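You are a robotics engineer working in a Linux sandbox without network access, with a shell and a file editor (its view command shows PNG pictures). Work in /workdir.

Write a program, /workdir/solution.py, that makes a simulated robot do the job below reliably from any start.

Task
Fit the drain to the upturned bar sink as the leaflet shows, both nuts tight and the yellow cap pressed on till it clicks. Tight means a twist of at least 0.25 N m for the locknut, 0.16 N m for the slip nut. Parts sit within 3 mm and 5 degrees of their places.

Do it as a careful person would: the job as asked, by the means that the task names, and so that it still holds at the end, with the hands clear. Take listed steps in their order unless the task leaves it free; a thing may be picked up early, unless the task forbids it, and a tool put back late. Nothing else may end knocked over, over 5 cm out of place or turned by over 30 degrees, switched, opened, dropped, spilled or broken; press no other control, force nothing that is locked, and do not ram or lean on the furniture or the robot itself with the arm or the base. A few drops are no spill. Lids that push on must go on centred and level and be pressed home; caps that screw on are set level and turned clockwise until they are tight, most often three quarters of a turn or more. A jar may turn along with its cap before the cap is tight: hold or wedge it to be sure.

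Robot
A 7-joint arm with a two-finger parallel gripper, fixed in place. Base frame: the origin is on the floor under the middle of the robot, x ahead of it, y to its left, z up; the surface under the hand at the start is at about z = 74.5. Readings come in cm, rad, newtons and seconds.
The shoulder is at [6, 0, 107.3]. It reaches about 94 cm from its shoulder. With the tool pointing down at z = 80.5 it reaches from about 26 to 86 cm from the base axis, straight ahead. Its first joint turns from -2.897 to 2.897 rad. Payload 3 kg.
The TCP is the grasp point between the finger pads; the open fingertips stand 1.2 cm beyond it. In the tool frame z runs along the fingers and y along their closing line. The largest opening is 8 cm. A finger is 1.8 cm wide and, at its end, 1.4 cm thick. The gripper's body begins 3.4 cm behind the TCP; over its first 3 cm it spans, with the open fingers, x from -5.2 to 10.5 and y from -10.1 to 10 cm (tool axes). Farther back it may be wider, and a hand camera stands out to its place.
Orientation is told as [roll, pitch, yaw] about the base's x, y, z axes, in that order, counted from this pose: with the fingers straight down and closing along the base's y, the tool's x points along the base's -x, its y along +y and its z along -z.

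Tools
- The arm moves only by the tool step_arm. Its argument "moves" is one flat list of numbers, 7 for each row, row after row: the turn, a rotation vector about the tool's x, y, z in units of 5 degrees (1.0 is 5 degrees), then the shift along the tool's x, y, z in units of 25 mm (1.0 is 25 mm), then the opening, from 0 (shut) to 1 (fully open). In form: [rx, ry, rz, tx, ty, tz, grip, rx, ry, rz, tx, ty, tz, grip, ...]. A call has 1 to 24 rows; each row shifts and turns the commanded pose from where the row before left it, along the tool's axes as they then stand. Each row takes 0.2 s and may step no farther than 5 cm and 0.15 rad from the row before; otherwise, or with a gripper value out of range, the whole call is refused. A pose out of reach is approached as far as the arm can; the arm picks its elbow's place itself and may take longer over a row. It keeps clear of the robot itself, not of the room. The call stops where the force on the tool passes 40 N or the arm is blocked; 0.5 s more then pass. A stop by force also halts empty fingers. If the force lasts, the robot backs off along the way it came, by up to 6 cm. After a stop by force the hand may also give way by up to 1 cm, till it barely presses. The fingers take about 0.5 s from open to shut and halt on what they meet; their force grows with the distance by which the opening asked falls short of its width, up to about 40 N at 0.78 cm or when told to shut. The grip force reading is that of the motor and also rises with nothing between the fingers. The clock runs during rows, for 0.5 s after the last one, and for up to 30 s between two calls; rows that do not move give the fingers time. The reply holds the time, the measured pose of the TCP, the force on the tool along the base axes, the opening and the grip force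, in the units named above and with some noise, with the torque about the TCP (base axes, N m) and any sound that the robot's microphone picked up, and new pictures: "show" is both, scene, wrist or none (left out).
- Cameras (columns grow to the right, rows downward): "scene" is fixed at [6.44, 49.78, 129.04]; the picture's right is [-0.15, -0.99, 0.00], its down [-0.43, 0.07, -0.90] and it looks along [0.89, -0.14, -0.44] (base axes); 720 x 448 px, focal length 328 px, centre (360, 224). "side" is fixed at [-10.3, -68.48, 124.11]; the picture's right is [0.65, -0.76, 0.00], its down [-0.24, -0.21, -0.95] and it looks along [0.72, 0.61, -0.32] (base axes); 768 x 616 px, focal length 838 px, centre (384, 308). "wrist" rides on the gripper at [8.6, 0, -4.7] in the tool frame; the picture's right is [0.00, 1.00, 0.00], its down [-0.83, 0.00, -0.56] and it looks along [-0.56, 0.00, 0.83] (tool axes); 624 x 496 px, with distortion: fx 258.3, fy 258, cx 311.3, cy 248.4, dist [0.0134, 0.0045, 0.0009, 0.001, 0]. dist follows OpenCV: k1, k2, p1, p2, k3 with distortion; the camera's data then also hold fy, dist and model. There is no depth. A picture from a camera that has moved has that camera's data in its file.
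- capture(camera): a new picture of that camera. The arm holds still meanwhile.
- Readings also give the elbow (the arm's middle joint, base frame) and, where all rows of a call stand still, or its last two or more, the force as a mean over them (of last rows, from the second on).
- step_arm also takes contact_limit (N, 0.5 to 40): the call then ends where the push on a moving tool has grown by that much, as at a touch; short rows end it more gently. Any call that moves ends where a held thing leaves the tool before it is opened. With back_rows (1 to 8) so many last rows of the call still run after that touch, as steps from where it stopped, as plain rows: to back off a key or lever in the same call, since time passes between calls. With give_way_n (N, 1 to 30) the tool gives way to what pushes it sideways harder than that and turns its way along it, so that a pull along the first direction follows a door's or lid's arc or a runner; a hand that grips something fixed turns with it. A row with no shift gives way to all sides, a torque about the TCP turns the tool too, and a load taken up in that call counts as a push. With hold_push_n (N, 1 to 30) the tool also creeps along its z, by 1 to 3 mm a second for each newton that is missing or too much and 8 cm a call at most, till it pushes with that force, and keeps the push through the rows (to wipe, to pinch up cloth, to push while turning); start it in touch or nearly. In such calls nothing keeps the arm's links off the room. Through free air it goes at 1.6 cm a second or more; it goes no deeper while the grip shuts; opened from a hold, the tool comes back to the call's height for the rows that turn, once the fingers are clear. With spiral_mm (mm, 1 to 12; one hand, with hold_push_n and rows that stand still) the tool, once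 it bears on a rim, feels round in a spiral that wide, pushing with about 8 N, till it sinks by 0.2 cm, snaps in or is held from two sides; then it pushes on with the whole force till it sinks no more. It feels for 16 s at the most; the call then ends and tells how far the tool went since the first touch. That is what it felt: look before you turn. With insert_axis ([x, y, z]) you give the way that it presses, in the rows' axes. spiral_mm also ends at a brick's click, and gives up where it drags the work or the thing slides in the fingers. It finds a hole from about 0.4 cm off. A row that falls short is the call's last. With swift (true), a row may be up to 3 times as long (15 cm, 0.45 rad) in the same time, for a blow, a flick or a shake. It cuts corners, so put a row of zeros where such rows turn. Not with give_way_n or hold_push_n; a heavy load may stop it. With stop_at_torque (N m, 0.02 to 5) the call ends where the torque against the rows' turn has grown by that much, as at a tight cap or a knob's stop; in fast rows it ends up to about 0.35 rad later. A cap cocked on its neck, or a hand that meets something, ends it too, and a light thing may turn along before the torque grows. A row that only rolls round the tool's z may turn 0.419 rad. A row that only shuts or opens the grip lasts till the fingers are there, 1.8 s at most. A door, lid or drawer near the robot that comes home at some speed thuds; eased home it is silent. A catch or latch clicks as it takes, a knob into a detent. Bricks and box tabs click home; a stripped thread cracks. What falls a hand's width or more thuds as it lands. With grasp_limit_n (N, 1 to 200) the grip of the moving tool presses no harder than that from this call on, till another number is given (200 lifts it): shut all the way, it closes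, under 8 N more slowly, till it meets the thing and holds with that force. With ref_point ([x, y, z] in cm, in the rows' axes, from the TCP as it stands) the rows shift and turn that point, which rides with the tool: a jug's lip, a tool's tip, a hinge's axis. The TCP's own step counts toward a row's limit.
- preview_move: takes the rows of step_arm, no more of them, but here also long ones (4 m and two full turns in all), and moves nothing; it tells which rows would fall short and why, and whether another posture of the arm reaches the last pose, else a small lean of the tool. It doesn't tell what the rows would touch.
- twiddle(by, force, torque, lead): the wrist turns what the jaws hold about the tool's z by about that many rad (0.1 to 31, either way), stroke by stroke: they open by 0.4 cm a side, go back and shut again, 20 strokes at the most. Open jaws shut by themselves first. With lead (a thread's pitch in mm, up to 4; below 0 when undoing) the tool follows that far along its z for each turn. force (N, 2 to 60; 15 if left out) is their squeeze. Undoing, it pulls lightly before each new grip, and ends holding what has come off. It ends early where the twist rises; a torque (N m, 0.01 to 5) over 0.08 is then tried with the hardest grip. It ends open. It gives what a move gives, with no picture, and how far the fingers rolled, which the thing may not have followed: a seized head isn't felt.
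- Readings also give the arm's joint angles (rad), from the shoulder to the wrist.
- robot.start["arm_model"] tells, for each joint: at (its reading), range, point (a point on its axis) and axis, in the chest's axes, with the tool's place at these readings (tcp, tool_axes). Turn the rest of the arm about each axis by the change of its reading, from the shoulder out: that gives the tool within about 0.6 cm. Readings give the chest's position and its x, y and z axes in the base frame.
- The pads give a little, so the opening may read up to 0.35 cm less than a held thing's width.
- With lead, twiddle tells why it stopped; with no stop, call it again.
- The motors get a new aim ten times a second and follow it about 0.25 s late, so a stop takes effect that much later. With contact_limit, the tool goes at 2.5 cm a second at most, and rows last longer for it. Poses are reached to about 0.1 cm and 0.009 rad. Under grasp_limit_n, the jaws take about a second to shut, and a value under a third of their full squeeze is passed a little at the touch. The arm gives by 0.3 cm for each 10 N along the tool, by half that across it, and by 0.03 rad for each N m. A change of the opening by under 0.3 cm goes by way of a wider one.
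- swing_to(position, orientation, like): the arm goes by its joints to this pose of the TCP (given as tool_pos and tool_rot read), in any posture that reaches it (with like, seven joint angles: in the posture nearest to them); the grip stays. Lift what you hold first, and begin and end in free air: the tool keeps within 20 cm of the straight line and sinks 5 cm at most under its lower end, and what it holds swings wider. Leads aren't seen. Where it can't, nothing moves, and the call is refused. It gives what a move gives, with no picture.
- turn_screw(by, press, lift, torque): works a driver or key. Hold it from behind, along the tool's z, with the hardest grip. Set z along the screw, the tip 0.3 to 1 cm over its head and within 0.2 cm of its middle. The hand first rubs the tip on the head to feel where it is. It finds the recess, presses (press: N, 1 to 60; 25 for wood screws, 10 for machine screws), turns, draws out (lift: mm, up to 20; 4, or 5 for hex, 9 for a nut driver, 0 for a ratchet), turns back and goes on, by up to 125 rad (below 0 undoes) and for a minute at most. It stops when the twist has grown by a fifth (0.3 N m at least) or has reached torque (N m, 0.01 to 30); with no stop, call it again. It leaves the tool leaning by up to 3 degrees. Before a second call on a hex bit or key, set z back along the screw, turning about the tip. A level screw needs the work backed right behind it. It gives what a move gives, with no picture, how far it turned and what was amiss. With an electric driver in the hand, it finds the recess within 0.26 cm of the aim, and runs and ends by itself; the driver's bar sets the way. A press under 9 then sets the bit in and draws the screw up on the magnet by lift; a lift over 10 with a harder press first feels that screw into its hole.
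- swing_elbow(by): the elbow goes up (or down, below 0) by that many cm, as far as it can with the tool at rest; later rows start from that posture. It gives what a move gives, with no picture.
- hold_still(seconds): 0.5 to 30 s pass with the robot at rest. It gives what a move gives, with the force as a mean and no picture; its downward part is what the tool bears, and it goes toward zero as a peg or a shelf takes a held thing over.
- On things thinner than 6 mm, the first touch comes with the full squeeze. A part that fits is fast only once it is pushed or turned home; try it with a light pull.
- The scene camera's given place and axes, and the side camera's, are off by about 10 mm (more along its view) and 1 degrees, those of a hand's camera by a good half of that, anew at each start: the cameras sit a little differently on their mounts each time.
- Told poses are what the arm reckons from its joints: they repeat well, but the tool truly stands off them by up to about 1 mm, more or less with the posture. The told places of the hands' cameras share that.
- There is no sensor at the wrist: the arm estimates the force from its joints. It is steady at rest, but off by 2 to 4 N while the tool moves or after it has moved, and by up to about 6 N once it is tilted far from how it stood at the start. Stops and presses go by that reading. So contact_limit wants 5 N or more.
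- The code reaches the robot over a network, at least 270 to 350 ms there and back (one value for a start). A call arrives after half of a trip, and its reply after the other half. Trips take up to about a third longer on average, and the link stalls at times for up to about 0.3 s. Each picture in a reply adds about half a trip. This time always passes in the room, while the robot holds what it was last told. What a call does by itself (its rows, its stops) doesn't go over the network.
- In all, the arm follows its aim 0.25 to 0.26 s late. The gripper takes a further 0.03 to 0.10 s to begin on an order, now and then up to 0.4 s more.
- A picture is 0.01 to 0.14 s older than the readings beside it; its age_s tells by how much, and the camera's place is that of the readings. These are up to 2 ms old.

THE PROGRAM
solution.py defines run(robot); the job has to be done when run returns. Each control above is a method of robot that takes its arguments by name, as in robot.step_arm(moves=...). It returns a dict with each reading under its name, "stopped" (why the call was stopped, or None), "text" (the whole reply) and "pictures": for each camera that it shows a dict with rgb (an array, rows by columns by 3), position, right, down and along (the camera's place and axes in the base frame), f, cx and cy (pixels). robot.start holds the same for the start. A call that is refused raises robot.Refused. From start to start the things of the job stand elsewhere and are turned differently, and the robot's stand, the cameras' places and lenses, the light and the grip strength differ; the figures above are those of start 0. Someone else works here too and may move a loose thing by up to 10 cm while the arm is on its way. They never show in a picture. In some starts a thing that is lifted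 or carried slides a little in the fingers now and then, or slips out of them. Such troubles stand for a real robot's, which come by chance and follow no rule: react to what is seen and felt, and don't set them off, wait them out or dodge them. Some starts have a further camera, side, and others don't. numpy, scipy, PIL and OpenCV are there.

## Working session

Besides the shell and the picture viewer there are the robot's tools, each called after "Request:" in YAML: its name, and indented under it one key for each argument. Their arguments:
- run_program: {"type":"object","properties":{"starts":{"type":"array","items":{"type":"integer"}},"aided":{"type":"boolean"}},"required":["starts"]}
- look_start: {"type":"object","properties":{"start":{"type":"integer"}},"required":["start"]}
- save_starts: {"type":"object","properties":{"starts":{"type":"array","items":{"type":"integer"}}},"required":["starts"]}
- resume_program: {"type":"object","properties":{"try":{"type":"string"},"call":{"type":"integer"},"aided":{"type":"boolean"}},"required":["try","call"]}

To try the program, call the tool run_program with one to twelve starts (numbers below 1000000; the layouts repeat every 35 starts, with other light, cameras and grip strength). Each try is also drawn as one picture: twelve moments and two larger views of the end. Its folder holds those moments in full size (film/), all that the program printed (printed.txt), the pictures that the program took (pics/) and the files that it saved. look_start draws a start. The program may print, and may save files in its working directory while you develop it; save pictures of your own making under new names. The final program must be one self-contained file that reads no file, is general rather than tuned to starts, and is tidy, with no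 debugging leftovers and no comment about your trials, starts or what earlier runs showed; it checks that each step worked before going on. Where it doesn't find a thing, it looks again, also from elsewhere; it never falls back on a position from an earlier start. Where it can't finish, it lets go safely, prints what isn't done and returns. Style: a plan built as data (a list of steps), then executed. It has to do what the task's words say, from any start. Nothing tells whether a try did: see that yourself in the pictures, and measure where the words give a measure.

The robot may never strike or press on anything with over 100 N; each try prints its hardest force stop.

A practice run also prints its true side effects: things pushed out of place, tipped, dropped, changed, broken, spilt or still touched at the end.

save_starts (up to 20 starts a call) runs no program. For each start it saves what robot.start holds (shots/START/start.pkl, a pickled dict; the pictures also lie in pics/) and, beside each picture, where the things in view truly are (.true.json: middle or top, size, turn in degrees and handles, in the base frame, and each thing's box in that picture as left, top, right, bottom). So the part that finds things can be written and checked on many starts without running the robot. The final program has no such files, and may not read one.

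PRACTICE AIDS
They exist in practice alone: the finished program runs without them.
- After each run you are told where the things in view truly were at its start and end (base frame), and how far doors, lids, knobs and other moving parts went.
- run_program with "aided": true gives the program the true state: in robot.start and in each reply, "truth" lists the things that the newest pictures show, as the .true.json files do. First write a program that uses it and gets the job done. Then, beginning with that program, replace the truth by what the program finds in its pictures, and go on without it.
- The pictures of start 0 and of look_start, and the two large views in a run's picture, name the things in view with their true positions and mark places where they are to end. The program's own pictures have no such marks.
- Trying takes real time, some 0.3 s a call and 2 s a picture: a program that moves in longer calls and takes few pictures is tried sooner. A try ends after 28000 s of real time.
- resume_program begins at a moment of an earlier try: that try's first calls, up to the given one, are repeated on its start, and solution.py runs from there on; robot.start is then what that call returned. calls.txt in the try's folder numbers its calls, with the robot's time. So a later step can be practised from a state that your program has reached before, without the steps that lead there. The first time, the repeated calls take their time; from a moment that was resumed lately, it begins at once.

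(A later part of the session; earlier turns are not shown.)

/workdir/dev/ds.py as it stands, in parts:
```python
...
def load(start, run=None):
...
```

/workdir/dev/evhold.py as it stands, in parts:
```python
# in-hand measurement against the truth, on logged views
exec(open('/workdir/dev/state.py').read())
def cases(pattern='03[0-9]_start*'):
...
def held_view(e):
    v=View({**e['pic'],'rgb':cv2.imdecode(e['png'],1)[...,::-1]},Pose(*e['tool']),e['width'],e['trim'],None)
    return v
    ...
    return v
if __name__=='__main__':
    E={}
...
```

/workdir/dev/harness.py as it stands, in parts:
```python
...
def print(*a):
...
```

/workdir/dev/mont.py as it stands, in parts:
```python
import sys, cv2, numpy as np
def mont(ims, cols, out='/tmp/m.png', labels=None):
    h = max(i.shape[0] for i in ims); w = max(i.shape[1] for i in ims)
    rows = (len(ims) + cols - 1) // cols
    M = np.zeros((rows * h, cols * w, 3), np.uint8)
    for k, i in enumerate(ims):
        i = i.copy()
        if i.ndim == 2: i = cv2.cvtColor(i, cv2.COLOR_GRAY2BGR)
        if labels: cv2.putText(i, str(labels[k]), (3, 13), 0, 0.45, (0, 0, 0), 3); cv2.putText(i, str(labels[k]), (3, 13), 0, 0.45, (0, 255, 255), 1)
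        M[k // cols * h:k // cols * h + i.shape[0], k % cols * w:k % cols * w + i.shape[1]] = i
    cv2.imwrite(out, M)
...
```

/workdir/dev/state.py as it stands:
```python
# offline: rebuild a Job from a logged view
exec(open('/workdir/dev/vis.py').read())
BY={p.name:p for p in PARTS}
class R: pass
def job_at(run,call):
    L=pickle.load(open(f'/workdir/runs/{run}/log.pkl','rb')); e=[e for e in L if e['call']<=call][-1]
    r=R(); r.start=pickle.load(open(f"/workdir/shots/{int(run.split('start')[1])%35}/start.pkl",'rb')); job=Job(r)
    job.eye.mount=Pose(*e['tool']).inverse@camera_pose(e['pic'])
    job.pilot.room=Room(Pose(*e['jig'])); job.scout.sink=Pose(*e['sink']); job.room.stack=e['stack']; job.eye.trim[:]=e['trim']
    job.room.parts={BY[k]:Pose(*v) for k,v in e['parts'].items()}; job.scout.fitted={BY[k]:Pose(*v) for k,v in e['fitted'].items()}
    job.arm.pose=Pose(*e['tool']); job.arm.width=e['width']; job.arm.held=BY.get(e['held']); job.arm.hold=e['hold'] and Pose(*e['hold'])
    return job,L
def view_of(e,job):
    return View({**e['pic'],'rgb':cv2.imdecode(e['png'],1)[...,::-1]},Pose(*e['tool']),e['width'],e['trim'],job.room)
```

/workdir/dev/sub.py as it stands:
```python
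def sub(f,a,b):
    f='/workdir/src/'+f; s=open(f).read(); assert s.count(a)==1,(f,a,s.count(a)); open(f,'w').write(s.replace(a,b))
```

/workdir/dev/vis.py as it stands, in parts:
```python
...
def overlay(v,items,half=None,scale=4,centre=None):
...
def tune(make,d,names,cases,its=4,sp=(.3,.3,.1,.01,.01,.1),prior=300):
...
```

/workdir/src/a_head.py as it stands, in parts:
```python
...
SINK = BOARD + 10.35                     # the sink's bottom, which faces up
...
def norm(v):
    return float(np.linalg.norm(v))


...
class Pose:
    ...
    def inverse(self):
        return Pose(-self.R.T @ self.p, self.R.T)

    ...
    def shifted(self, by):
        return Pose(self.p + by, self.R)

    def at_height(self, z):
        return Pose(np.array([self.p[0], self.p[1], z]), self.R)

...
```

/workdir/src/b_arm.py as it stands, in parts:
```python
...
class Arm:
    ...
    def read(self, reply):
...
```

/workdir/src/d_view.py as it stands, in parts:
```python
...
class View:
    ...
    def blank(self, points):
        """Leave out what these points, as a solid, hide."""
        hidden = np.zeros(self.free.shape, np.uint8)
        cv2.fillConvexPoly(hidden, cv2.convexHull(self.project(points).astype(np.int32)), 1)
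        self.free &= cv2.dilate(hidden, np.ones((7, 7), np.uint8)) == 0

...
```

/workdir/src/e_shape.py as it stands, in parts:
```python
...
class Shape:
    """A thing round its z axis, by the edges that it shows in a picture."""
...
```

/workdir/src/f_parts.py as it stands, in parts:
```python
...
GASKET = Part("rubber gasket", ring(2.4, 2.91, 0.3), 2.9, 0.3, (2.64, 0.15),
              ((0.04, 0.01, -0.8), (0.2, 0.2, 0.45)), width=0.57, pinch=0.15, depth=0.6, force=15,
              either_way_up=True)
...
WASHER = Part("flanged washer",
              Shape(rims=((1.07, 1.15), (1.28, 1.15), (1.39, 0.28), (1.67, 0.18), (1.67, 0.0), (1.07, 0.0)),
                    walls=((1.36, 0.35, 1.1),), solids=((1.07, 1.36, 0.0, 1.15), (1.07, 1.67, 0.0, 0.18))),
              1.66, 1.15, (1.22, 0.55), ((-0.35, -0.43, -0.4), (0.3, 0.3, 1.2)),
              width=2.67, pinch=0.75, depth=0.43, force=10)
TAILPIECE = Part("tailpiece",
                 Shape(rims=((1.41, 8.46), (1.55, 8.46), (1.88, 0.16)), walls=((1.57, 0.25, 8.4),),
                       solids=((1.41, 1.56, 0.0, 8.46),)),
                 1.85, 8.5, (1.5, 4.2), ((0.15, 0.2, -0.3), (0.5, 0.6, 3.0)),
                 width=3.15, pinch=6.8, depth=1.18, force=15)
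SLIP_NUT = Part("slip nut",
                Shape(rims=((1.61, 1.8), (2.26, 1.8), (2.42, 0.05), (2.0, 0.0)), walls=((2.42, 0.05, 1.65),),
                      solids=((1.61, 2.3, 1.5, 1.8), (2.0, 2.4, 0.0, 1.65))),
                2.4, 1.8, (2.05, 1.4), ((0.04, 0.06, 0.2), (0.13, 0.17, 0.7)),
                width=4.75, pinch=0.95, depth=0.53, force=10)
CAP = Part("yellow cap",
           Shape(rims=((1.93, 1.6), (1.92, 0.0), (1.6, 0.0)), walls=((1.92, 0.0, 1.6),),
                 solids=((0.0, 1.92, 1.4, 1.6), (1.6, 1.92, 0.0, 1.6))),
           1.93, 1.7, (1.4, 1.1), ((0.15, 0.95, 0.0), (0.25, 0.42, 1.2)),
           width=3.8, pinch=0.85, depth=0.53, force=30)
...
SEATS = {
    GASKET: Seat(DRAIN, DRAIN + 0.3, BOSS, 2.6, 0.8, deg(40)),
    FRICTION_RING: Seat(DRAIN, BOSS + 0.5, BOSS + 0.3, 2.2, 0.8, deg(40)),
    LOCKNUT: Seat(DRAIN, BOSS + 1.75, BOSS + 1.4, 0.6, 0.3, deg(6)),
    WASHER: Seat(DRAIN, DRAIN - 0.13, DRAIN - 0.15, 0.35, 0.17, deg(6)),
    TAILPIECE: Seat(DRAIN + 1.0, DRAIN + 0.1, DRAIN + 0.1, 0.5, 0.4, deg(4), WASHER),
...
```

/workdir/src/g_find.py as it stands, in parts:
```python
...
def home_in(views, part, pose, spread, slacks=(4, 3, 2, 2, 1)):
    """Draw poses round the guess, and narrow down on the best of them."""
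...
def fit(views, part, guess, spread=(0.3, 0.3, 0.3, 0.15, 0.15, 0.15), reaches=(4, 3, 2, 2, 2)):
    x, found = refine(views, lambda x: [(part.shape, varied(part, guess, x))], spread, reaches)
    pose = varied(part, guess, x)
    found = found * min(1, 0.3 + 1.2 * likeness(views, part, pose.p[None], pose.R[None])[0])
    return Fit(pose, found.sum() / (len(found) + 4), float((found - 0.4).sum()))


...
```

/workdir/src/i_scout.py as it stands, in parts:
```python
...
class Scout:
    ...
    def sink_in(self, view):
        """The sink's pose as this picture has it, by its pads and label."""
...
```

```bash
cd /workdir; cat > /tmp/t1.py <<'EOF'
exec(open('/workdir/dev/evhold.py').read())
for f in sorted(glob.glob('/workdir/runs/03[0-9]_start*/log.pkl')):
    run=f.split('/')[-2]; L=pickle.load(open(f,'rb')); first=None
    for e in L:
        if not e['held']: first=None; continue
        if first is None: first=Pose(*e['hold']); n=0
        part=BY[e['held']]; t=[t for t in e['truth'] if t['name']==NAMES[part]]; n+=1
        if not t: continue
        v=held_view(e); true=v.tool.inverse(t[0]['centre'])
        spread=(0.3, 0.15, 0.2, 0.1, 0.1, 0.01) if part is GASKET else (0.2, 0.04, 0.12, 0.01, 0.03, 0.01)
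        g=v.tool@first
        a=fit([v],part,g,spread,(8,5,3,2,2))
        b=fit([v],part,home_in([v], part, g, (0.4, 0.05, 0.4, spread[3], 0.15, 0), (10, 7, 5, 3, 2, 1)),spread)
        err=lambda p:(v.tool.inverse(p(part.middle))-true)
        ea,eb=err(a.pose),err(b.pose)
        if norm(ea)>0.25 or norm(eb)>0.25 or a.quality<0.45:
            print(run[4:],e['call'],part.name[:7],n,'0',err(g).round(2),'a',ea.round(2),'%.2f/%.0f'%(a.quality,a.evidence),'b',eb.round(2),'%.2f/%.0f'%(b.quality,b.evidence),'w',e['width'],'tilt',t[0]['tilt'])
EOF
python3 /tmp/t1.py
```

```text
rubber gasket 26 
  median [ 0.03  0.02  0.08 -0.02  0.03  0.08 -0.01  0.04  0.08  0.84  0.85  0.57] 
  std    [0.09 0.06 0.07 0.05 0.06 0.07 0.05 0.06 0.07 0.07 0.07 0.01] w 0.53 0.58
friction ring 30 
  median [-0.02 -0.02  0.05 -0.03 -0.01  0.04 -0.04 -0.01  0.05  0.88  0.88  5.76] 
  std    [0.14 0.05 0.05 0.14 0.04 0.05 0.14 0.04 0.05 0.1  0.09 0.03] w 5.7 5.81
locknut 27 
  median [0.05 0.01 0.06 0.02 0.01 0.05 0.03 0.01 0.06 0.86 0.85 5.66] 
  std    [0.1  0.07 0.06 0.06 0.06 0.05 0.06 0.06 0.05 0.07 0.05 0.01] w 5.64 5.67
slip nut 27 
  median [0.08 0.03 0.02 0.12 0.01 0.02 0.1  0.01 0.03 0.78 0.81 4.79] 
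  std    [0.06 0.06 0.04 0.04 0.05 0.04 0.05 0.05 0.04 0.09 0.07 0.03] w 4.72 4.81
flanged washer 39 
  median [ 0.   -0.01 -0.01 -0.01 -0.02  0.05 -0.04 -0.02  0.07  0.6   0.62  2.72] 
  std    [0.09 0.06 0.11 0.08 0.05 0.1  0.08 0.05 0.1  0.14 0.13 0.21] w 2.64 3.19
tailpiece 28 
  median [ 0.02  0.03  0.02 -0.    0.03  0.03 -0.    0.03  0.02  0.71  0.71  3.15] 
  std    [0.09 0.06 0.05 0.08 0.06 0.05 0.08 0.06 0.05 0.07 0.06 0.02] w 3.1 3.16
yellow cap 23 
  median [-0.02  0.01  0.03  0.01  0.01  0.03 -0.    0.01  0.04  0.88  0.81  3.76] 
  std    [0.1  0.07 0.07 0.06 0.06 0.06 0.06 0.06 0.06 0.1  0.1  0.02] w 3.74 3.81
start4 289 flanged 2 0 [ 0.02  0.03 -0.47] a [ 0.11  0.02 -0.42] 0.23/-19 b [-0.08  0.    0.05] 0.73/47 w 2.64 tilt 0
start4 944 yellow  1 0 [-0.02  0.01 -0.01] a [-0.03 -0.   -0.05] 0.58/13 b [-1.01 -0.01  1.28] 0.43/4 w 3.75 tilt 0
start4 946 yellow  2 0 [-0.05 -0.02  0.01] a [-0.05 -0.04 -0.04] 0.54/10 b [-0.99 -0.07  1.36] 0.40/2 w 3.75 tilt 1
start1 249 flanged 1 0 [-0.03 -0.09 -0.  ] a [-0.18 -0.07  0.09] 0.60/31 b [-0.26 -0.07  0.13] 0.63/36 w 3.19 tilt 0
start1 279 tailpie 1 0 [ 0.21  0.07 -0.02] a [ 0.25  0.08 -0.09] 0.74/35 b [-0.    0.05  0.02] 0.58/20 w 3.12 tilt 92
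start12 183 flanged 1 0 [-0.09 -0.01 -0.01] a [-0.09 -0.02  0.  ] 0.49/15 b [ 0.19 -0.01 -0.24] 0.49/14 w 3.18 tilt 33
start12 185 flanged 2 0 [-0.07 -0.01  0.13] a [-0.09 -0.02  0.15] 0.65/40 b [-0.24 -0.02  0.25] 0.60/33 w 3.18 tilt 0
start12 207 flanged 1 0 [-0.08 -0.04 -0.02] a [-0.04 -0.04  0.03] 0.46/9 b [ 0.23 -0.   -0.18] 0.46/9 w 2.65 tilt 0
start12 209 flanged 2 0 [-0.11 -0.08 -0.03] a [-0.04 -0.08  0.01] 0.54/18 b [ 0.23 -0.06 -0.2 ] 0.51/14 w 2.65 tilt 0
start12 309 slip nu 3 0 [ 0.03 -0.07  0.1 ] a [-0.06 -0.06  0.13] 0.21/-28 b [ 0.13 -0.09 -0.  ] 0.89/67 w 4.79 tilt 21
start12 311 slip nu 4 0 [ 0.15 -0.01  0.13] a [ 0.02 -0.01  0.18] 0.16/-34 b [ 0.25 -0.03  0.03] 0.86/64 w 4.79 tilt 1
start12 319 slip nu 5 0 [ 0.1  -0.02  0.28] a [ 0.17 -0.04  0.23] 0.24/-22 b [ 0.69 -0.06 -0.75] 0.40/1 w 4.76 tilt 19
start12 324 slip nu 6 0 [0.07 0.05 0.35] a [0.03 0.05 0.35] 0.24/-23 b [ 0.31 -0.02 -0.58] 0.33/-7 w 4.76 tilt 13
start16 145 frictio 1 0 [-0.51 -0.09  0.04] a [-0.57 -0.08  0.19] 0.52/28 b [-0.15 -0.1   0.09] 0.81/98 w 5.7 tilt 0
start16 147 frictio 2 0 [-0.46 -0.04  0.05] a [-0.55 -0.03  0.21] 0.53/31 b [-0.09 -0.06  0.1 ] 0.86/110 w 5.7 tilt 0
start3 260 flanged 2 0 [ 0.12  0.06 -0.04] a [-0.    0.05  0.06] 0.52/16 b [ 0.23  0.01 -0.15] 0.46/9 w 2.73 tilt 1
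start3 287 flanged 1 0 [ 0.16  0.05 -0.04] a [ 0.03  0.04 -0.01] 0.50/13 b [ 0.24 -0.   -0.17] 0.46/8 w 2.66 tilt 5
start3 289 flanged 2 0 [ 0.15  0.01 -0.02] a [ 0.03 -0.    0.01] 0.47/10 b [ 0.25 -0.03 -0.16] 0.51/14 w 2.66 tilt 1
start5 89 rubber  1 0 [0.04 0.   0.17] a [-0.06  0.05  0.26] 0.62/37 b [0.01 0.05 0.06] 0.90/79 w 0.53 tilt 12
start5 91 rubber  2 0 [ 0.08 -0.    0.22] a [-0.03  0.05  0.31] 0.67/45 b [0.06 0.05 0.1 ] 0.91/82 w 0.55 tilt 1
start9 202 flanged 2 0 [ 0.02 -0.05  0.01] a [-0.11 -0.01  0.05] 0.64/30 b [-0.27  0.04  0.15] 0.63/29 w 2.72 tilt 0
start9 225 flanged 1 0 [-0.07  0.02  0.12] a [-0.11  0.04  0.15] 0.48/13 b [-0.16  0.07  0.19] 0.49/15 w 3.19 tilt 2
start9 227 flanged 2 0 [-0.07  0.02  0.12] a [-0.11  0.03  0.14] 0.45/9 b [0.03 0.1  0.03] 0.40/2 w 3.19 tilt 1
start9 254 flanged 1 0 [ 0.14 -0.21  0.1 ] a [ 0.11 -0.19  0.03] 0.32/-9 b [ 0.44 -0.14 -0.15] 0.35/-4 w 3.04 tilt 7
start9 256 flanged 2 0 [ 0.11 -0.15  0.13] a [ 0.17 -0.16  0.04] 0.31/-11 b [ 0.24  0.01 -0.08] 0.39/-0 w 3.04 tilt 3
start9 264 flanged 3 0 [ 0.08 -0.2   0.1 ] a [ 0.11 -0.18  0.01] 0.32/-9 b [ 0.38 -0.1  -0.21] 0.43/5 w 3.06 tilt 2
start9 274 flanged 4 0 [ 0.09 -0.19  0.16] a [ 0.08 -0.17  0.08] 0.31/-11 b [ 0.41 -0.1  -0.17] 0.42/5 w 3.06 tilt 1
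start9 284 flanged 5 0 [ 0.12 -0.19  0.07] a [ 0.15 -0.17 -0.03] 0.29/-14 b [ 0.45 -0.11 -0.26] 0.44/7 w 3.06 tilt 0
start9 304 flanged 1 0 [-0.08 -0.08 -0.09] a [ 0.06 -0.08 -0.1 ] 0.43/6 b [ 0.06 -0.09 -0.08] 0.41/3 w 2.72 tilt 1
start9 306 flanged 2 0 [-0.02 -0.07 -0.04] a [ 0.11 -0.07 -0.05] 0.42/4 b [-0.1  -0.05  0.19] 0.43/5 w 2.72 tilt 3
```

```bash
cd /workdir; cat > /tmp/t2.py <<'EOF'
exec(open('/workdir/dev/state.py').read())
src=open('/workdir/dev/evhold.py').read().split("if __name__")[0]; exec(src)
ims=[];seen=set()
for run,e,part,first,t,n in cases():
    if part is WASHER and n==2 and len(ims)<16 and (run,round(e['width'],0)) not in seen:
        seen.add((run,round(e['width'],0)))
        v=held_view(e); f=fit([v],part,v.tool@first,(0.2, 0.04, 0.12, 0.01, 0.03, 0.01),(8,5,3,2,2))
        c=f.pose(part.middle)
        a=overlay(v,[],48,4,c); b=overlay(v,[(part.shape,f.pose)],48,4,c)
        cv2.putText(b,'%s %.2f w%.2f'%(run[4:],f.quality,e['width']),(4,16),0,.5,(0,0,255),1)
        ims+= [a,b]
im=np.vstack([np.hstack(ims[i:i+4]) for i in range(0,len(ims)-3,4)]); cv2.imwrite('/tmp/m.png',im); print(im.shape)
EOF
python3 /tmp/t2.py
```

```text
(1552, 1552, 3)
```

View /tmp/m.png

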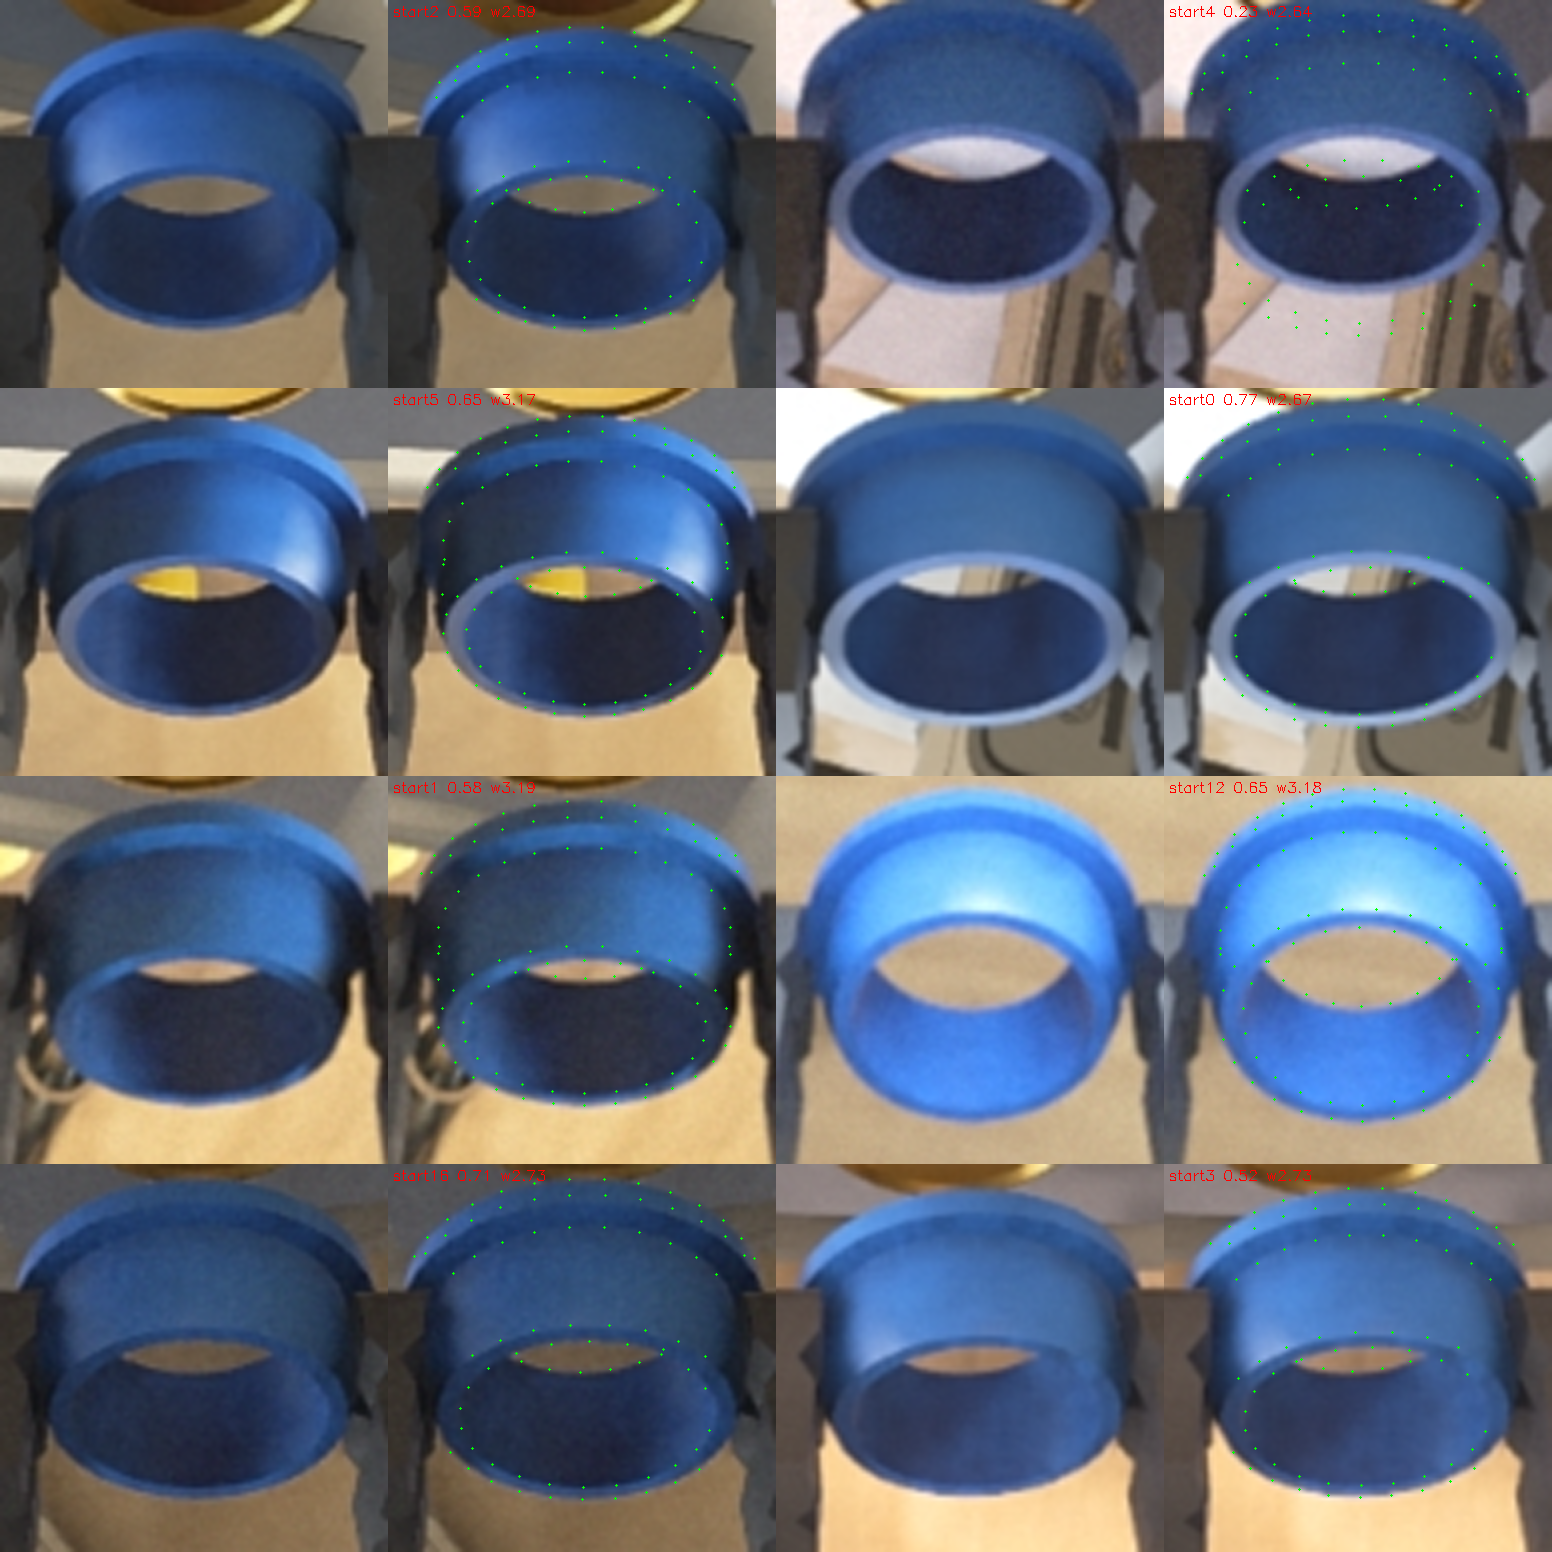

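```bash
cd /workdir; cat > /tmp/t2.py <<'EOF'
exec(open('/workdir/dev/state.py').read())
src=open('/workdir/dev/evhold.py').read().split("if __name__")[0]; exec(src)
ims=[];seen=set()
for run,e,part,first,t,n in cases():
    if part is SLIP_NUT and n==2 and len(ims)<6 and run not in seen and t['centre'][2]>100:
        seen.add(run)
        v=held_view(e); f=fit([v],part,v.tool@first,(0.2, 0.04, 0.12, 0.01, 0.03, 0.01),(8,5,3,2,2))
        c=f.pose(part.middle)
        b=overlay(v,[(part.shape,f.pose)],85,3,c)
        cv2.putText(b,'%s %.2f w%.2f %s'%(run[4:],f.quality,e['width'],(v.tool.inverse(c)-v.tool.inverse(t['centre'])).round(2)),(4,16),0,.5,(0,0,255),1)
        ims+= [b]
im=np.vstack([np.hstack(ims[i:i+3]) for i in range(0,len(ims)-2,3)]); cv2.imwrite('/tmp/m.png',im); print(im.shape)
EOF
python3 /tmp/t2.py
```

```text
(1026, 1539, 3)
```

View /tmp/m.png

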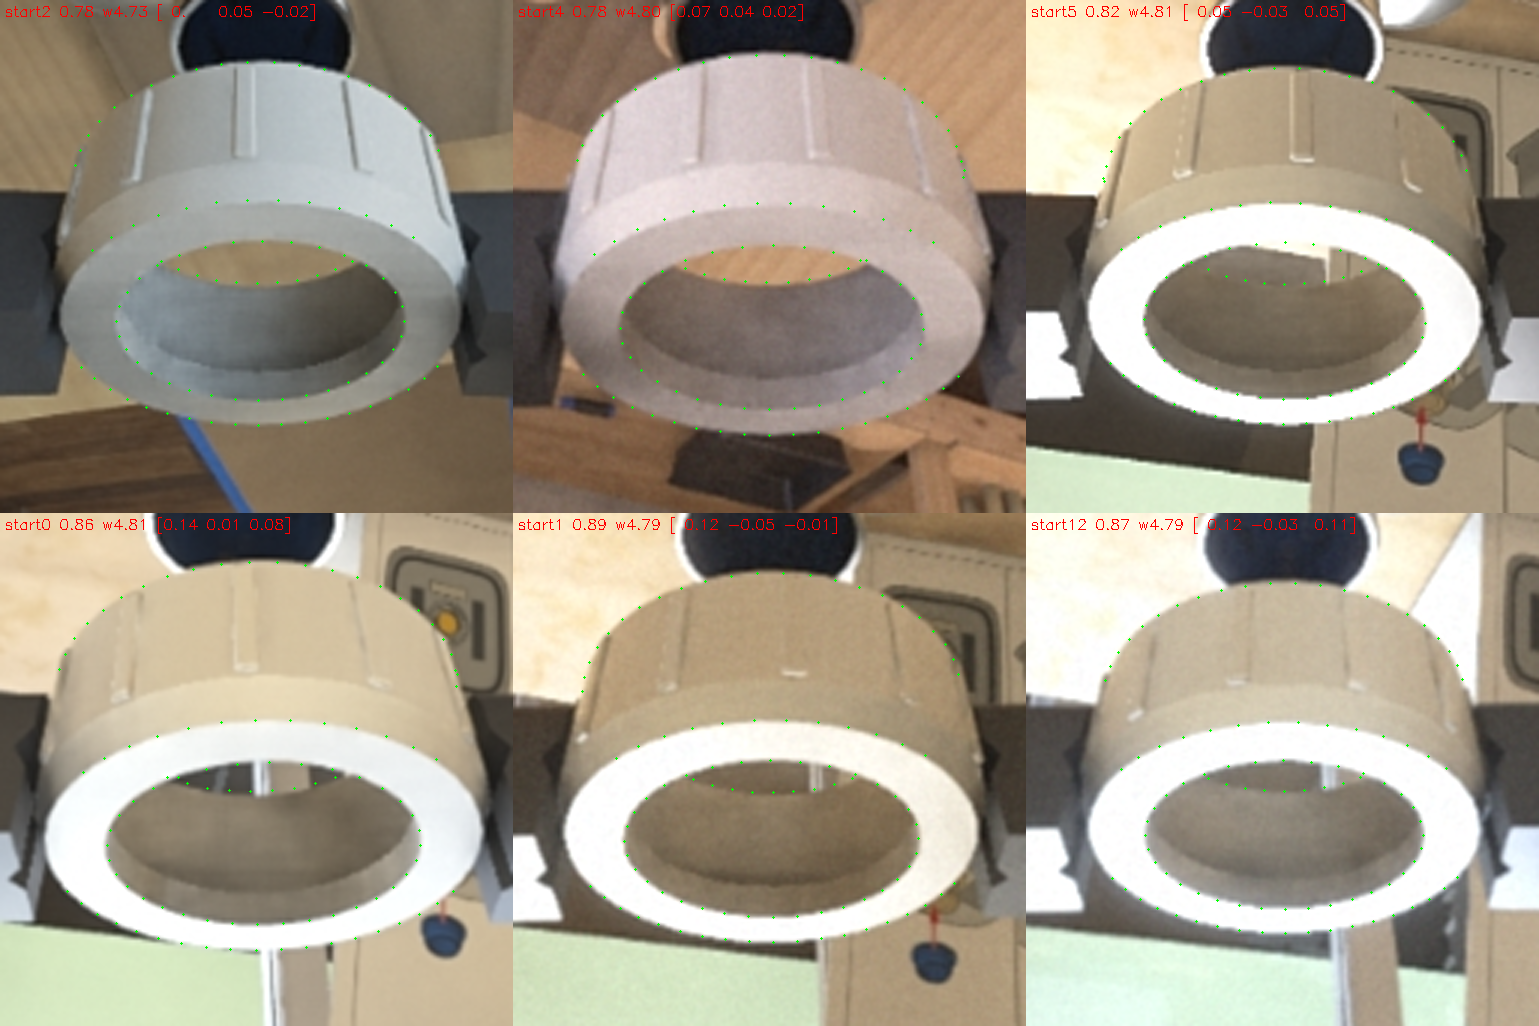

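```bash
cd /workdir; cat > /tmp/t3.py <<'EOF'
exec(open('/workdir/dev/state.py').read())
src=open('/workdir/dev/evhold.py').read().split("if __name__")[0]; exec(src)
C=[]
for run,e,part,first,t,n in cases():
    if part is SLIP_NUT and t['tilt']<4:
        v=held_view(e); f=fit([v],part,v.tool@first,(0.2, 0.04, 0.12, 0.01, 0.03, 0.01),(8,5,3,2,2))
        true=np.array(t['centre'])+v.tool.R@[0,0.01,0.04]
        C.append(([v],f.pose.shifted(true-f.pose(part.middle))))
print(len(C))
def make(d):
    return Shape(rims=((d[0], d[1]), (d[2], d[1]), (d[3], d[4]), (d[5], 0.0)), walls=((d[3], 0.05, 1.65),),
                      solids=((d[0], 2.3, 1.5, d[1]), (d[5], 2.4, 0.0, 1.65)))
sh,E=tune(make,[1.61,1.8,2.26,2.42,0.05,2.0],'hole,h,top,out,z,inn',C,its=6,sp=(.04,.04,.04,.01,.02,.01))
P=replace(SLIP_NUT,shape=sh)
E=[]
for run,e,part,first,t,n in cases():
    if part is SLIP_NUT:
        v=held_view(e); f=fit([v],P,v.tool@first,(0.2, 0.04, 0.12, 0.01, 0.03, 0.01),(8,5,3,2,2))
        E.append(np.r_[v.tool.inverse(f.pose(part.middle))-v.tool.inverse(t['centre']),f.quality])
print(np.median(E,0).round(2),np.std(E,0).round(2))
EOF
python3 /tmp/t3.py; dev/sec 032_start12 "stand the tailpiece on" "put the slip nut on"| head -60; grep -h "aim q" runs/032_start*/out.txt | awk '$NF+0>97 {print}' | head -40
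```

```text
27
{'hole': 1.637, 'h': 1.767, 'top': 2.259, 'out': 2.442, 'z': -0.031, 'inn': 2.005}
  mean [-0.009 -0.006 -0.002  0.001 -0.001  0.     0.892] 
  std [0.039 0.023 0.038 0.002 0.004 0.    0.045]
[0.01 0.01 0.03 0.87] [0.04 0.05 0.04 0.04]
[280] ## Done: stand the tailpiece on
[284] inspect slip nut q 0.85 [49.33, -14.45, 75.39] tilt 0.0 ERR [-0.07, -0.05, -0.01] truetilt 0
[284] take slip nut [49.33, -14.45, 76.09] slant 0 shallow False open 7.0 tooltilt 0
[292] recheck q 0.84 [49.28, -14.43, 76.09]
[297] hold q 0.88 [0.01, -0.01, 1.64] [-0.0, -0.0, -1.0] [49.14, -14.43, 79.35] tilt 0.3 ERR [-0.16, -0.03, -0.05] truetilt 0
[299] hold q 0.88 [-0.07, -0.02, 1.67] [0.01, -0.0, -1.0] [67.0, -7.16, 102.68] tilt 0.5 ERR [-0.1, -0.06, -0.12] truetilt 0
[299] aim q 0.79 [67.11, -7.03, 98.53]
[305]   . [67.1, -7.01, 98.66] F [-0.6, 0.3, 1.8] w 4.79 TOUCH
[306]   . [67.09, -7.06, 98.41] F [-0.6, 0.9, 2.6] w 4.79 TOUCH
[307]   . [67.12, -7.05, 98.4] F [-0.4, 0.6, 2.7] w 4.79 TOUCH
[309] hold q 0.90 [0.38, -0.02, 1.45] [-0.34, -0.0, -0.94] [66.9, -7.03, 102.7] tilt 20.3 ERR [-0.1, -0.13, 0.0] truetilt 21
[309] aim q 0.72 [67.13, -7.04, 98.54]
[311] hold q 0.85 [0.39, -0.02, 1.45] [-0.34, -0.0, -0.94] [67.08, -7.09, 102.59] tilt 0.3 ERR [-0.22, -0.09, -0.11] truetilt 1
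[311] aim q 0.79 [67.14, -7.05, 98.54]
[315]   . [67.07, -7.04, 98.41] F [-0.7, 0.5, 2.0] w 4.78 TOUCH
[316]   . [67.05, -7.05, 98.31] F [-0.1, 0.6, 2.6] w 4.78 TOUCH
[317]   . [67.06, -7.07, 98.21] F [-1.2, 0.6, 3.6] w 4.76 TOUCH
[319] hold q 0.66 [0.81, -0.09, 1.04] [-0.61, 0.0, -0.79] [66.84, -7.21, 102.86] tilt 17.8 ERR [-0.36, -0.21, -0.04] truetilt 19
[319] aim q 0.80 [67.14, -7.03, 98.52]
[321] ## Setback (put the slip nut on): the slip nut does not go on
[249] aim q 0.82 [66.89, -7.01, 98.5]
[362] aim q 0.50 [66.85, -7.05, 98.5]
[340] aim q 0.76 [52.2, 49.37, 98.76]
[299] aim q 0.79 [67.11, -7.03, 98.53]
[309] aim q 0.72 [67.13, -7.04, 98.54]
[311] aim q 0.79 [67.14, -7.05, 98.54]
[319] aim q 0.80 [67.14, -7.03, 98.52]
[351] aim q 0.68 [67.04, -7.01, 98.57]
[481] aim q 0.51 [66.96, -7.14, 98.58]
[283] aim q 0.86 [38.12, 63.69, 98.56]
[293] aim q 0.86 [38.08, 63.71, 98.56]
[299] aim q 0.88 [38.09, 63.68, 98.56]
[483] aim q 0.53 [38.15, 63.53, 98.56]
[321] aim q 0.72 [61.88, 8.0, 98.7]
[436] aim q 0.51 [61.84, 7.96, 98.69]
[355] aim q 0.68 [66.94, 3.03, 98.68]
[480] aim q 0.56 [66.94, 3.01, 98.67]
[269] aim q 0.84 [72.19, 8.08, 98.71]
[387] aim q 0.57 [72.1, 7.99, 98.69]
[385] aim q 0.69 [55.9, 45.91, 98.61]
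[505] aim q 0.39 [55.85, 46.02, 98.62]
```

```bash
cd /workdir/dev; python3 - <<'EOF'
from sub import sub
sub('f_parts.py',"Shape(rims=((1.61, 1.8), (2.26, 1.8), (2.42, 0.05), (2.0, 0.0)), walls=((2.42, 0.05, 1.65),),\n                      solids=((1.61, 2.3, 1.5, 1.8), (2.0, 2.4, 0.0, 1.65))),",
 "Shape(rims=((1.64, 1.78), (2.26, 1.78), (2.44, -0.02), (2.0, 0.0)), walls=((2.44, 0.05, 1.65),),\n                      solids=((1.64, 2.3, 1.5, 1.78), (2.0, 2.4, 0.0, 1.65))),")
sub('f_parts.py',"width=2.67, pinch=0.75, depth=0.43, force=10","width=2.67, pinch=0.75, depth=0.33, force=10")
sub('f_parts.py',"width=4.75, pinch=0.95, depth=0.53, force=10","width=4.75, pinch=0.95, depth=0.53, force=25")
EOF
cd ..; cat > /tmp/t4.py <<'EOF'
exec(open('/workdir/dev/state.py').read())
ims=[]
for f in sorted(glob.glob('/workdir/runs/032_start*/log.pkl')):
    run=f.split('/')[-2]; L=pickle.load(open(f,'rb'))
    for e in L:
        if e['held']=='yellow cap' and 'set_on' in e['tag'] and len(ims)<6:
            job,_=job_at(run,e['call']); v=view_of(e,job); v.blank((v.tool@job.arm.hold)(CAP.hull))
            sink=job.scout.sink_in(v); g=sink@job.scout.fitted[TAILPIECE]
            out=[]
            for k in range(3):
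                if k==1: g=g.at_height(sink.p[2]+SEATS[TAILPIECE].rest-SINK)
                if k==2: v.blank((sink@job.scout.fitted[SLIP_NUT])(SLIP_NUT.hull))
                fo=fit([v],TAILPIECE,g,(0.1, 0.1, 0.03, 0.02, 0.02, 0.01), (6, 4, 3, 2, 2)); out.append('%.2f %s'%(fo.quality,(fo.pose(Z*8.5)-sink.p).round(2)))
            print(run,out)
            ims.append(overlay(v,[(TAILPIECE.shape,fo.pose)],85,3,fo.pose(Z*6.5))); break
im=np.vstack([np.hstack(ims[i:i+3]) for i in range(0,len(ims)-2,3)]); cv2.imwrite('/tmp/m.png',im); print(im.shape)
EOF
python3 /tmp/t4.py
```

```text
032_start0 ['0.50 [ 0.06  0.04 12.51]', '0.53 [ 0.06 -0.02 12.63]', '0.55 [ 0.07 -0.03 12.63]']
032_start12 ['0.51 [ 0.05  0.05 12.51]', '0.49 [ 0.    0.03 12.62]', '0.54 [1.000e-02 1.000e-02 1.263e+01]']
032_start16 ['0.53 [-0.04  0.04 12.55]', '0.59 [0.000e+00 1.000e-02 1.264e+01]', '0.62 [1.000e-02 1.000e-02 1.264e+01]']
032_start31 ['0.51 [-1.000e-02 -3.000e-02  1.264e+01]', '0.53 [-1.000e-02 -3.000e-02  1.264e+01]', '0.61 [-1.000e-02 -2.000e-02  1.264e+01]']
032_start4 ['0.56 [-0.05  0.06 12.62]', '0.58 [-0.05  0.06 12.64]', '0.58 [-0.05  0.03 12.63]']
032_start5 ['0.57 [ 0.05  0.11 12.65]', '0.57 [ 0.05  0.1  12.63]', '0.69 [ 0.06  0.12 12.63]']
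(1026, 1539, 3)
```

View /tmp/m.png

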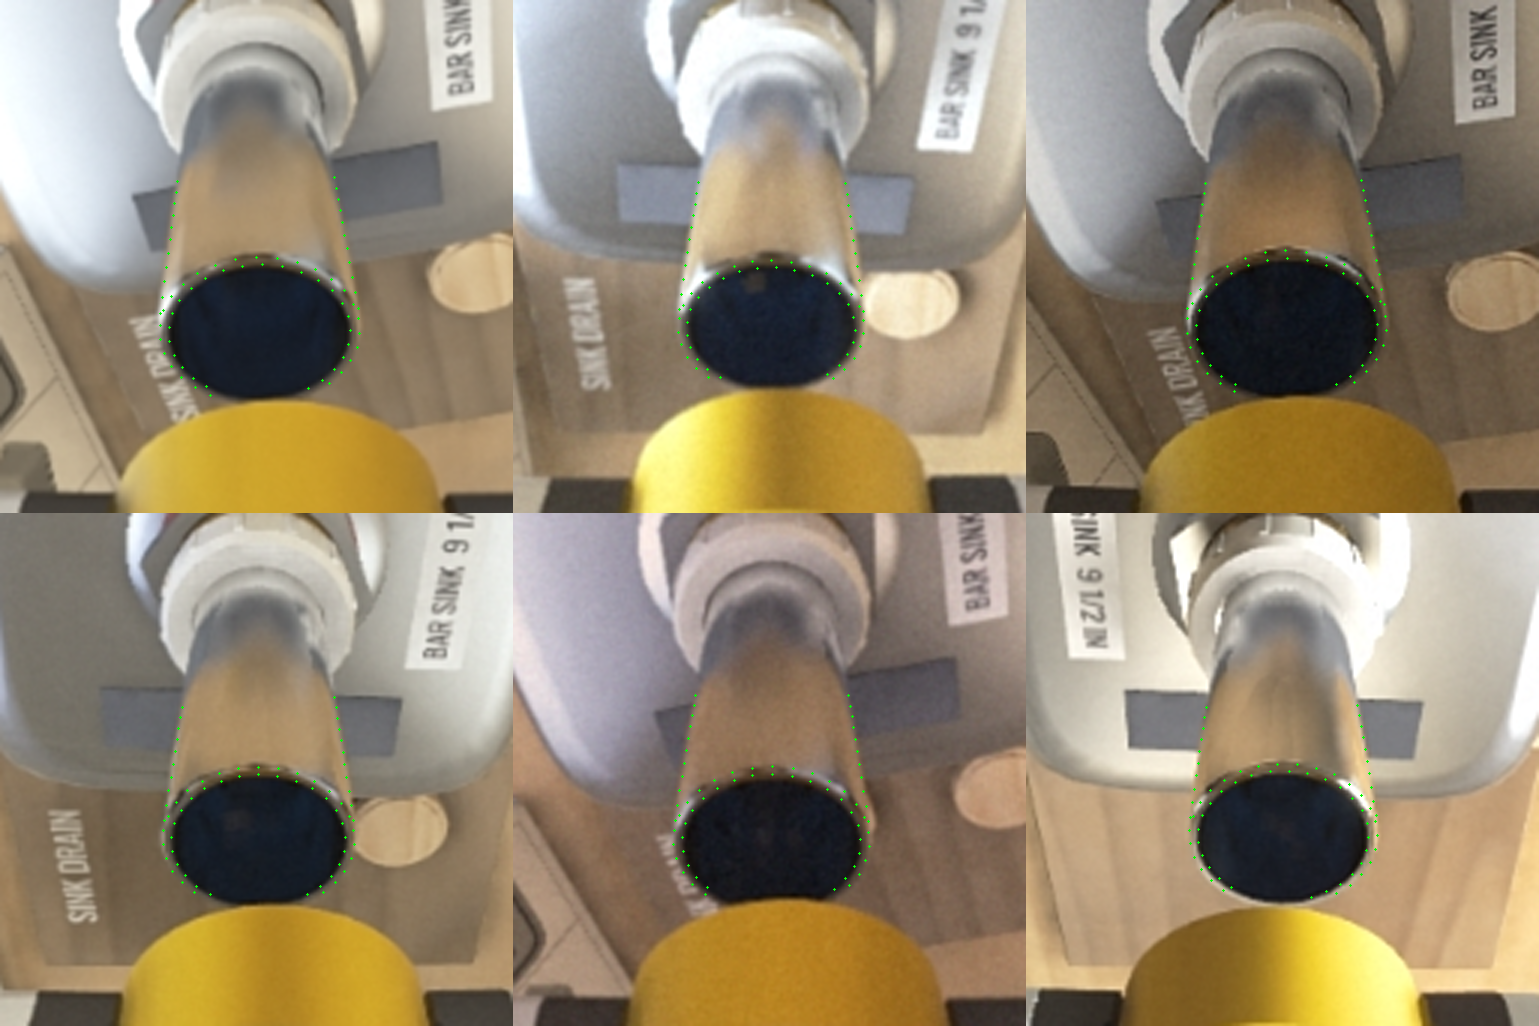

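```bash
cd /workdir; W=130 dev/sec 032_start16 "put the slip nut on" "tighten the slip nut" all | awk 'NR<14 || NR>60' | cut -c1-120 | head -120
```

```text
[315] ## Done: put the slip nut on
[317]   . [44.59, 60.94, 92.71] F [0.9, -5.2, 0.8] Tz -0.51 w 6.59
[319]   . [38.5, 63.48, 90.45] F [0.5, -5.2, 0.6] Tz -0.4 w 6.59
[321]   . [38.45, 63.45, 90.36] F [0.5, -0.8, 0.0] Tz -0.24 w 4.72
[323]   . [38.07, 63.24, 90.33] F [0.9, -1.9, -0.5] Tz 0.11 w 6.62
[325]   . [38.59, 63.27, 90.52] F [2.6, -1.1, -1.2] Tz -0.31 w 4.72
[327]   . [38.04, 63.0, 90.48] F [0.6, -2.1, 0.0] Tz -0.15 w 6.62
[329]   . [38.45, 63.45, 90.31] F [-0.5, -5.8, 0.2] Tz -0.3 w 4.72
[330]   joints [0.3, 0.8, 0.84, 1.82, 2.44, 0.34, -0.05]
[331]   joints [0.3, 0.79, 0.83, 1.83, 2.44, 0.35, -0.06]
[331]   . [38.14, 63.17, 90.39] F [0.7, -1.6, -0.6] Tz -0.13 w 6.62
[333]   . [38.47, 63.46, 90.36] F [0.0, -4.4, -0.3] Tz -0.46 w 4.72
[334]   joints [0.26, 0.83, 0.89, 1.81, 2.45, 0.31, -0.1]
[382]   joints [0.23, 0.86, 0.93, 1.81, 2.47, 0.3, -0.17]
[383]   joints [0.23, 0.86, 0.93, 1.81, 2.47, 0.3, -0.16]
[383]   . [37.96, 63.08, 90.49] F [0.8, -3.2, -0.2] Tz -0.08 w 6.62
[385]   . [38.58, 63.44, 90.3] F [1.6, -3.1, 0.3] Tz -0.23 w 4.72
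[386]   joints [0.21, 0.94, 0.86, 1.74, 0.96, 0.7, 0.94]
[386]   . [38.36, 63.29, 90.31] F [1.9, -2.2, -0.6] Tz -0.23 w 4.75 row 6: the torque grew by the amount asked; 
[387]   joints [0.21, 0.94, 0.86, 1.74, 0.95, 0.7, 0.94]
[387]   . [38.37, 63.29, 90.31] F [0.6, -4.0, 1.0] Tz -0.31 w 6.64
[389]   . [38.56, 63.45, 90.36] F [1.0, -1.4, -0.1] Tz -0.29 w 4.7
[390]   joints [0.12, 0.96, 1.03, 1.85, 1.27, 0.35, 0.72]
[391]   joints [0.12, 0.97, 1.03, 1.85, 1.27, 0.34, 0.71]
[391]   . [38.22, 63.11, 90.42] F [0.2, -3.0, -1.2] Tz -0.31 w 6.64
[393]   . [38.51, 63.38, 90.41] F [0.2, -3.3, 0.5] Tz -0.29 w 4.72
[394]   joints [0.2, 0.91, 0.97, 1.79, 2.49, 0.26, -0.23]
[395]   joints [0.2, 0.9, 0.97, 1.79, 2.49, 0.26, -0.22]
[395]   . [38.11, 63.15, 90.43] F [-0.5, -2.1, 0.1] Tz -0.15 w 6.64
[397]   . [38.44, 63.42, 90.43] F [-2.0, -6.5, 1.1] Tz -0.42 w 4.72
[398]   joints [0.03, 1.15, 1.23, 1.86, 1.31, 0.09, 0.57]
[398]   . [38.34, 63.12, 90.36] F [1.1, -2.0, -3.6] Tz -0.03 w 4.75 row 9: the torque grew by the amount asked; 
[399]   joints [0.03, 1.15, 1.23, 1.86, 1.31, 0.09, 0.57]
[399]   . [38.34, 63.12, 90.36] F [0.8, -3.2, -1.0] Tz 0.01 w 6.64
[401]   . [38.51, 63.42, 90.45] F [0.4, -5.1, 1.2] Tz -0.29 w 4.72
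[402]   joints [0.07, 1.04, 1.1, 1.86, 1.13, 0.28, 0.78]
[403]   joints [0.07, 1.05, 1.12, 1.87, 1.15, 0.27, 0.77]
[403]   . [38.23, 63.13, 90.42] F [0.5, -3.6, 0.0] Tz -0.09 w 6.64
[405]   . [38.45, 63.45, 90.32] F [-0.7, -5.8, -0.1] Tz -0.39 w 4.72
[406]   . [38.49, 63.4, 90.35] F [1.8, -3.4, 0.0] Tz -0.29 w 4.75 row 3: the torque grew by the amount asked; 
[407]   . [38.49, 63.4, 90.35] F [0.6, -4.7, 0.6] Tz -0.41 w 6.64
[409]   . [38.49, 63.4, 90.43] F [-0.2, -3.3, -0.6] Tz -0.2 w 4.72
[410]   joints [0.16, 0.97, 0.94, 1.77, 0.92, 0.61, 0.96]
[410]   . [38.22, 63.36, 90.34] F [1.9, -1.5, -0.8] Tz -0.19 w 4.78 row 7: the torque grew by the amount asked; 
[411]   joints [0.16, 0.97, 0.93, 1.76, 0.91, 0.63, 0.96]
[411]   . [38.23, 63.37, 90.33] F [1.1, -3.2, 0.1] Tz -0.04 w 6.56
[413]   . [38.46, 63.43, 90.5] F [0.3, -3.8, -0.1] Tz -0.44 w 4.72
[414]   joints [0.08, 1.03, 1.09, 1.86, 1.16, 0.3, 0.77]
[415]   joints [0.08, 1.03, 1.1, 1.86, 1.18, 0.28, 0.76]
[415]   . [38.27, 63.19, 90.37] F [0.2, -3.4, -0.7] Tz -0.27 w 6.64
[417]   . [38.5, 63.4, 90.39] F [0.0, -3.8, -0.4] Tz -0.33 w 4.72
[418]   joints [0.03, 1.16, 1.24, 1.85, 1.36, 0.07, 0.53]
[418]   . [38.31, 63.15, 90.34] F [0.9, -0.2, 0.6] Tz -0.12 w 4.75 row 9: the torque grew by the amount asked; 
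[419]   joints [0.03, 1.16, 1.24, 1.85, 1.36, 0.07, 0.52]
[419]   . [38.31, 63.15, 90.33] F [0.1, -2.0, -0.1] Tz -0.06 w 6.64
[421]   . [38.44, 63.35, 90.4] F [-1.2, -9.1, 0.3] Tz -0.27 w 4.72
[422]   . [38.47, 63.35, 90.41] F [-0.7, -7.5, 4.1] Tz -0.26 w 4.75 row 3: the torque grew by the amount asked; 
[423]   . [38.47, 63.37, 90.41] F [-0.4, -3.9, 1.0] Tz -0.48 w 6.56
[425]   . [38.47, 63.43, 90.34] F [0.9, -4.4, 0.3] Tz -0.4 w 4.72
[426]   joints [0.09, 1.02, 1.08, 1.85, 1.18, 0.31, 0.76]
[427]   joints [0.08, 1.02, 1.09, 1.86, 1.19, 0.3, 0.75]
[427]   . [38.29, 63.17, 90.45] F [0.5, -2.8, 0.3] Tz -0.25 w 6.56
[428]   joints [-0.11, 0.9, 1.13, 2.02, 1.19, 0.39, 0.76]
[429]   joints [-0.11, 0.9, 1.13, 2.02, 1.19, 0.39, 0.77]
[429]   . [40.45, 56.9, 92.84] F [-0.7, -3.4, -1.0] Tz -0.23 w 7.97
[432]   joints [0.39, 0.4, 0.84, 1.82, -0.71, 1.15, -0.21]
[433]   joints [0.61, 0.51, 0.83, 2.07, -1.62, 1.03, -0.96]
[434] inspect slip nut q 0.83 [38.16, 63.55, 89.8] tilt 1.0 ERR [-0.14, 0.05, -0.1] truetilt 0
[434] ## Setback (tighten the slip nut): the slip nut is not down and tight
```

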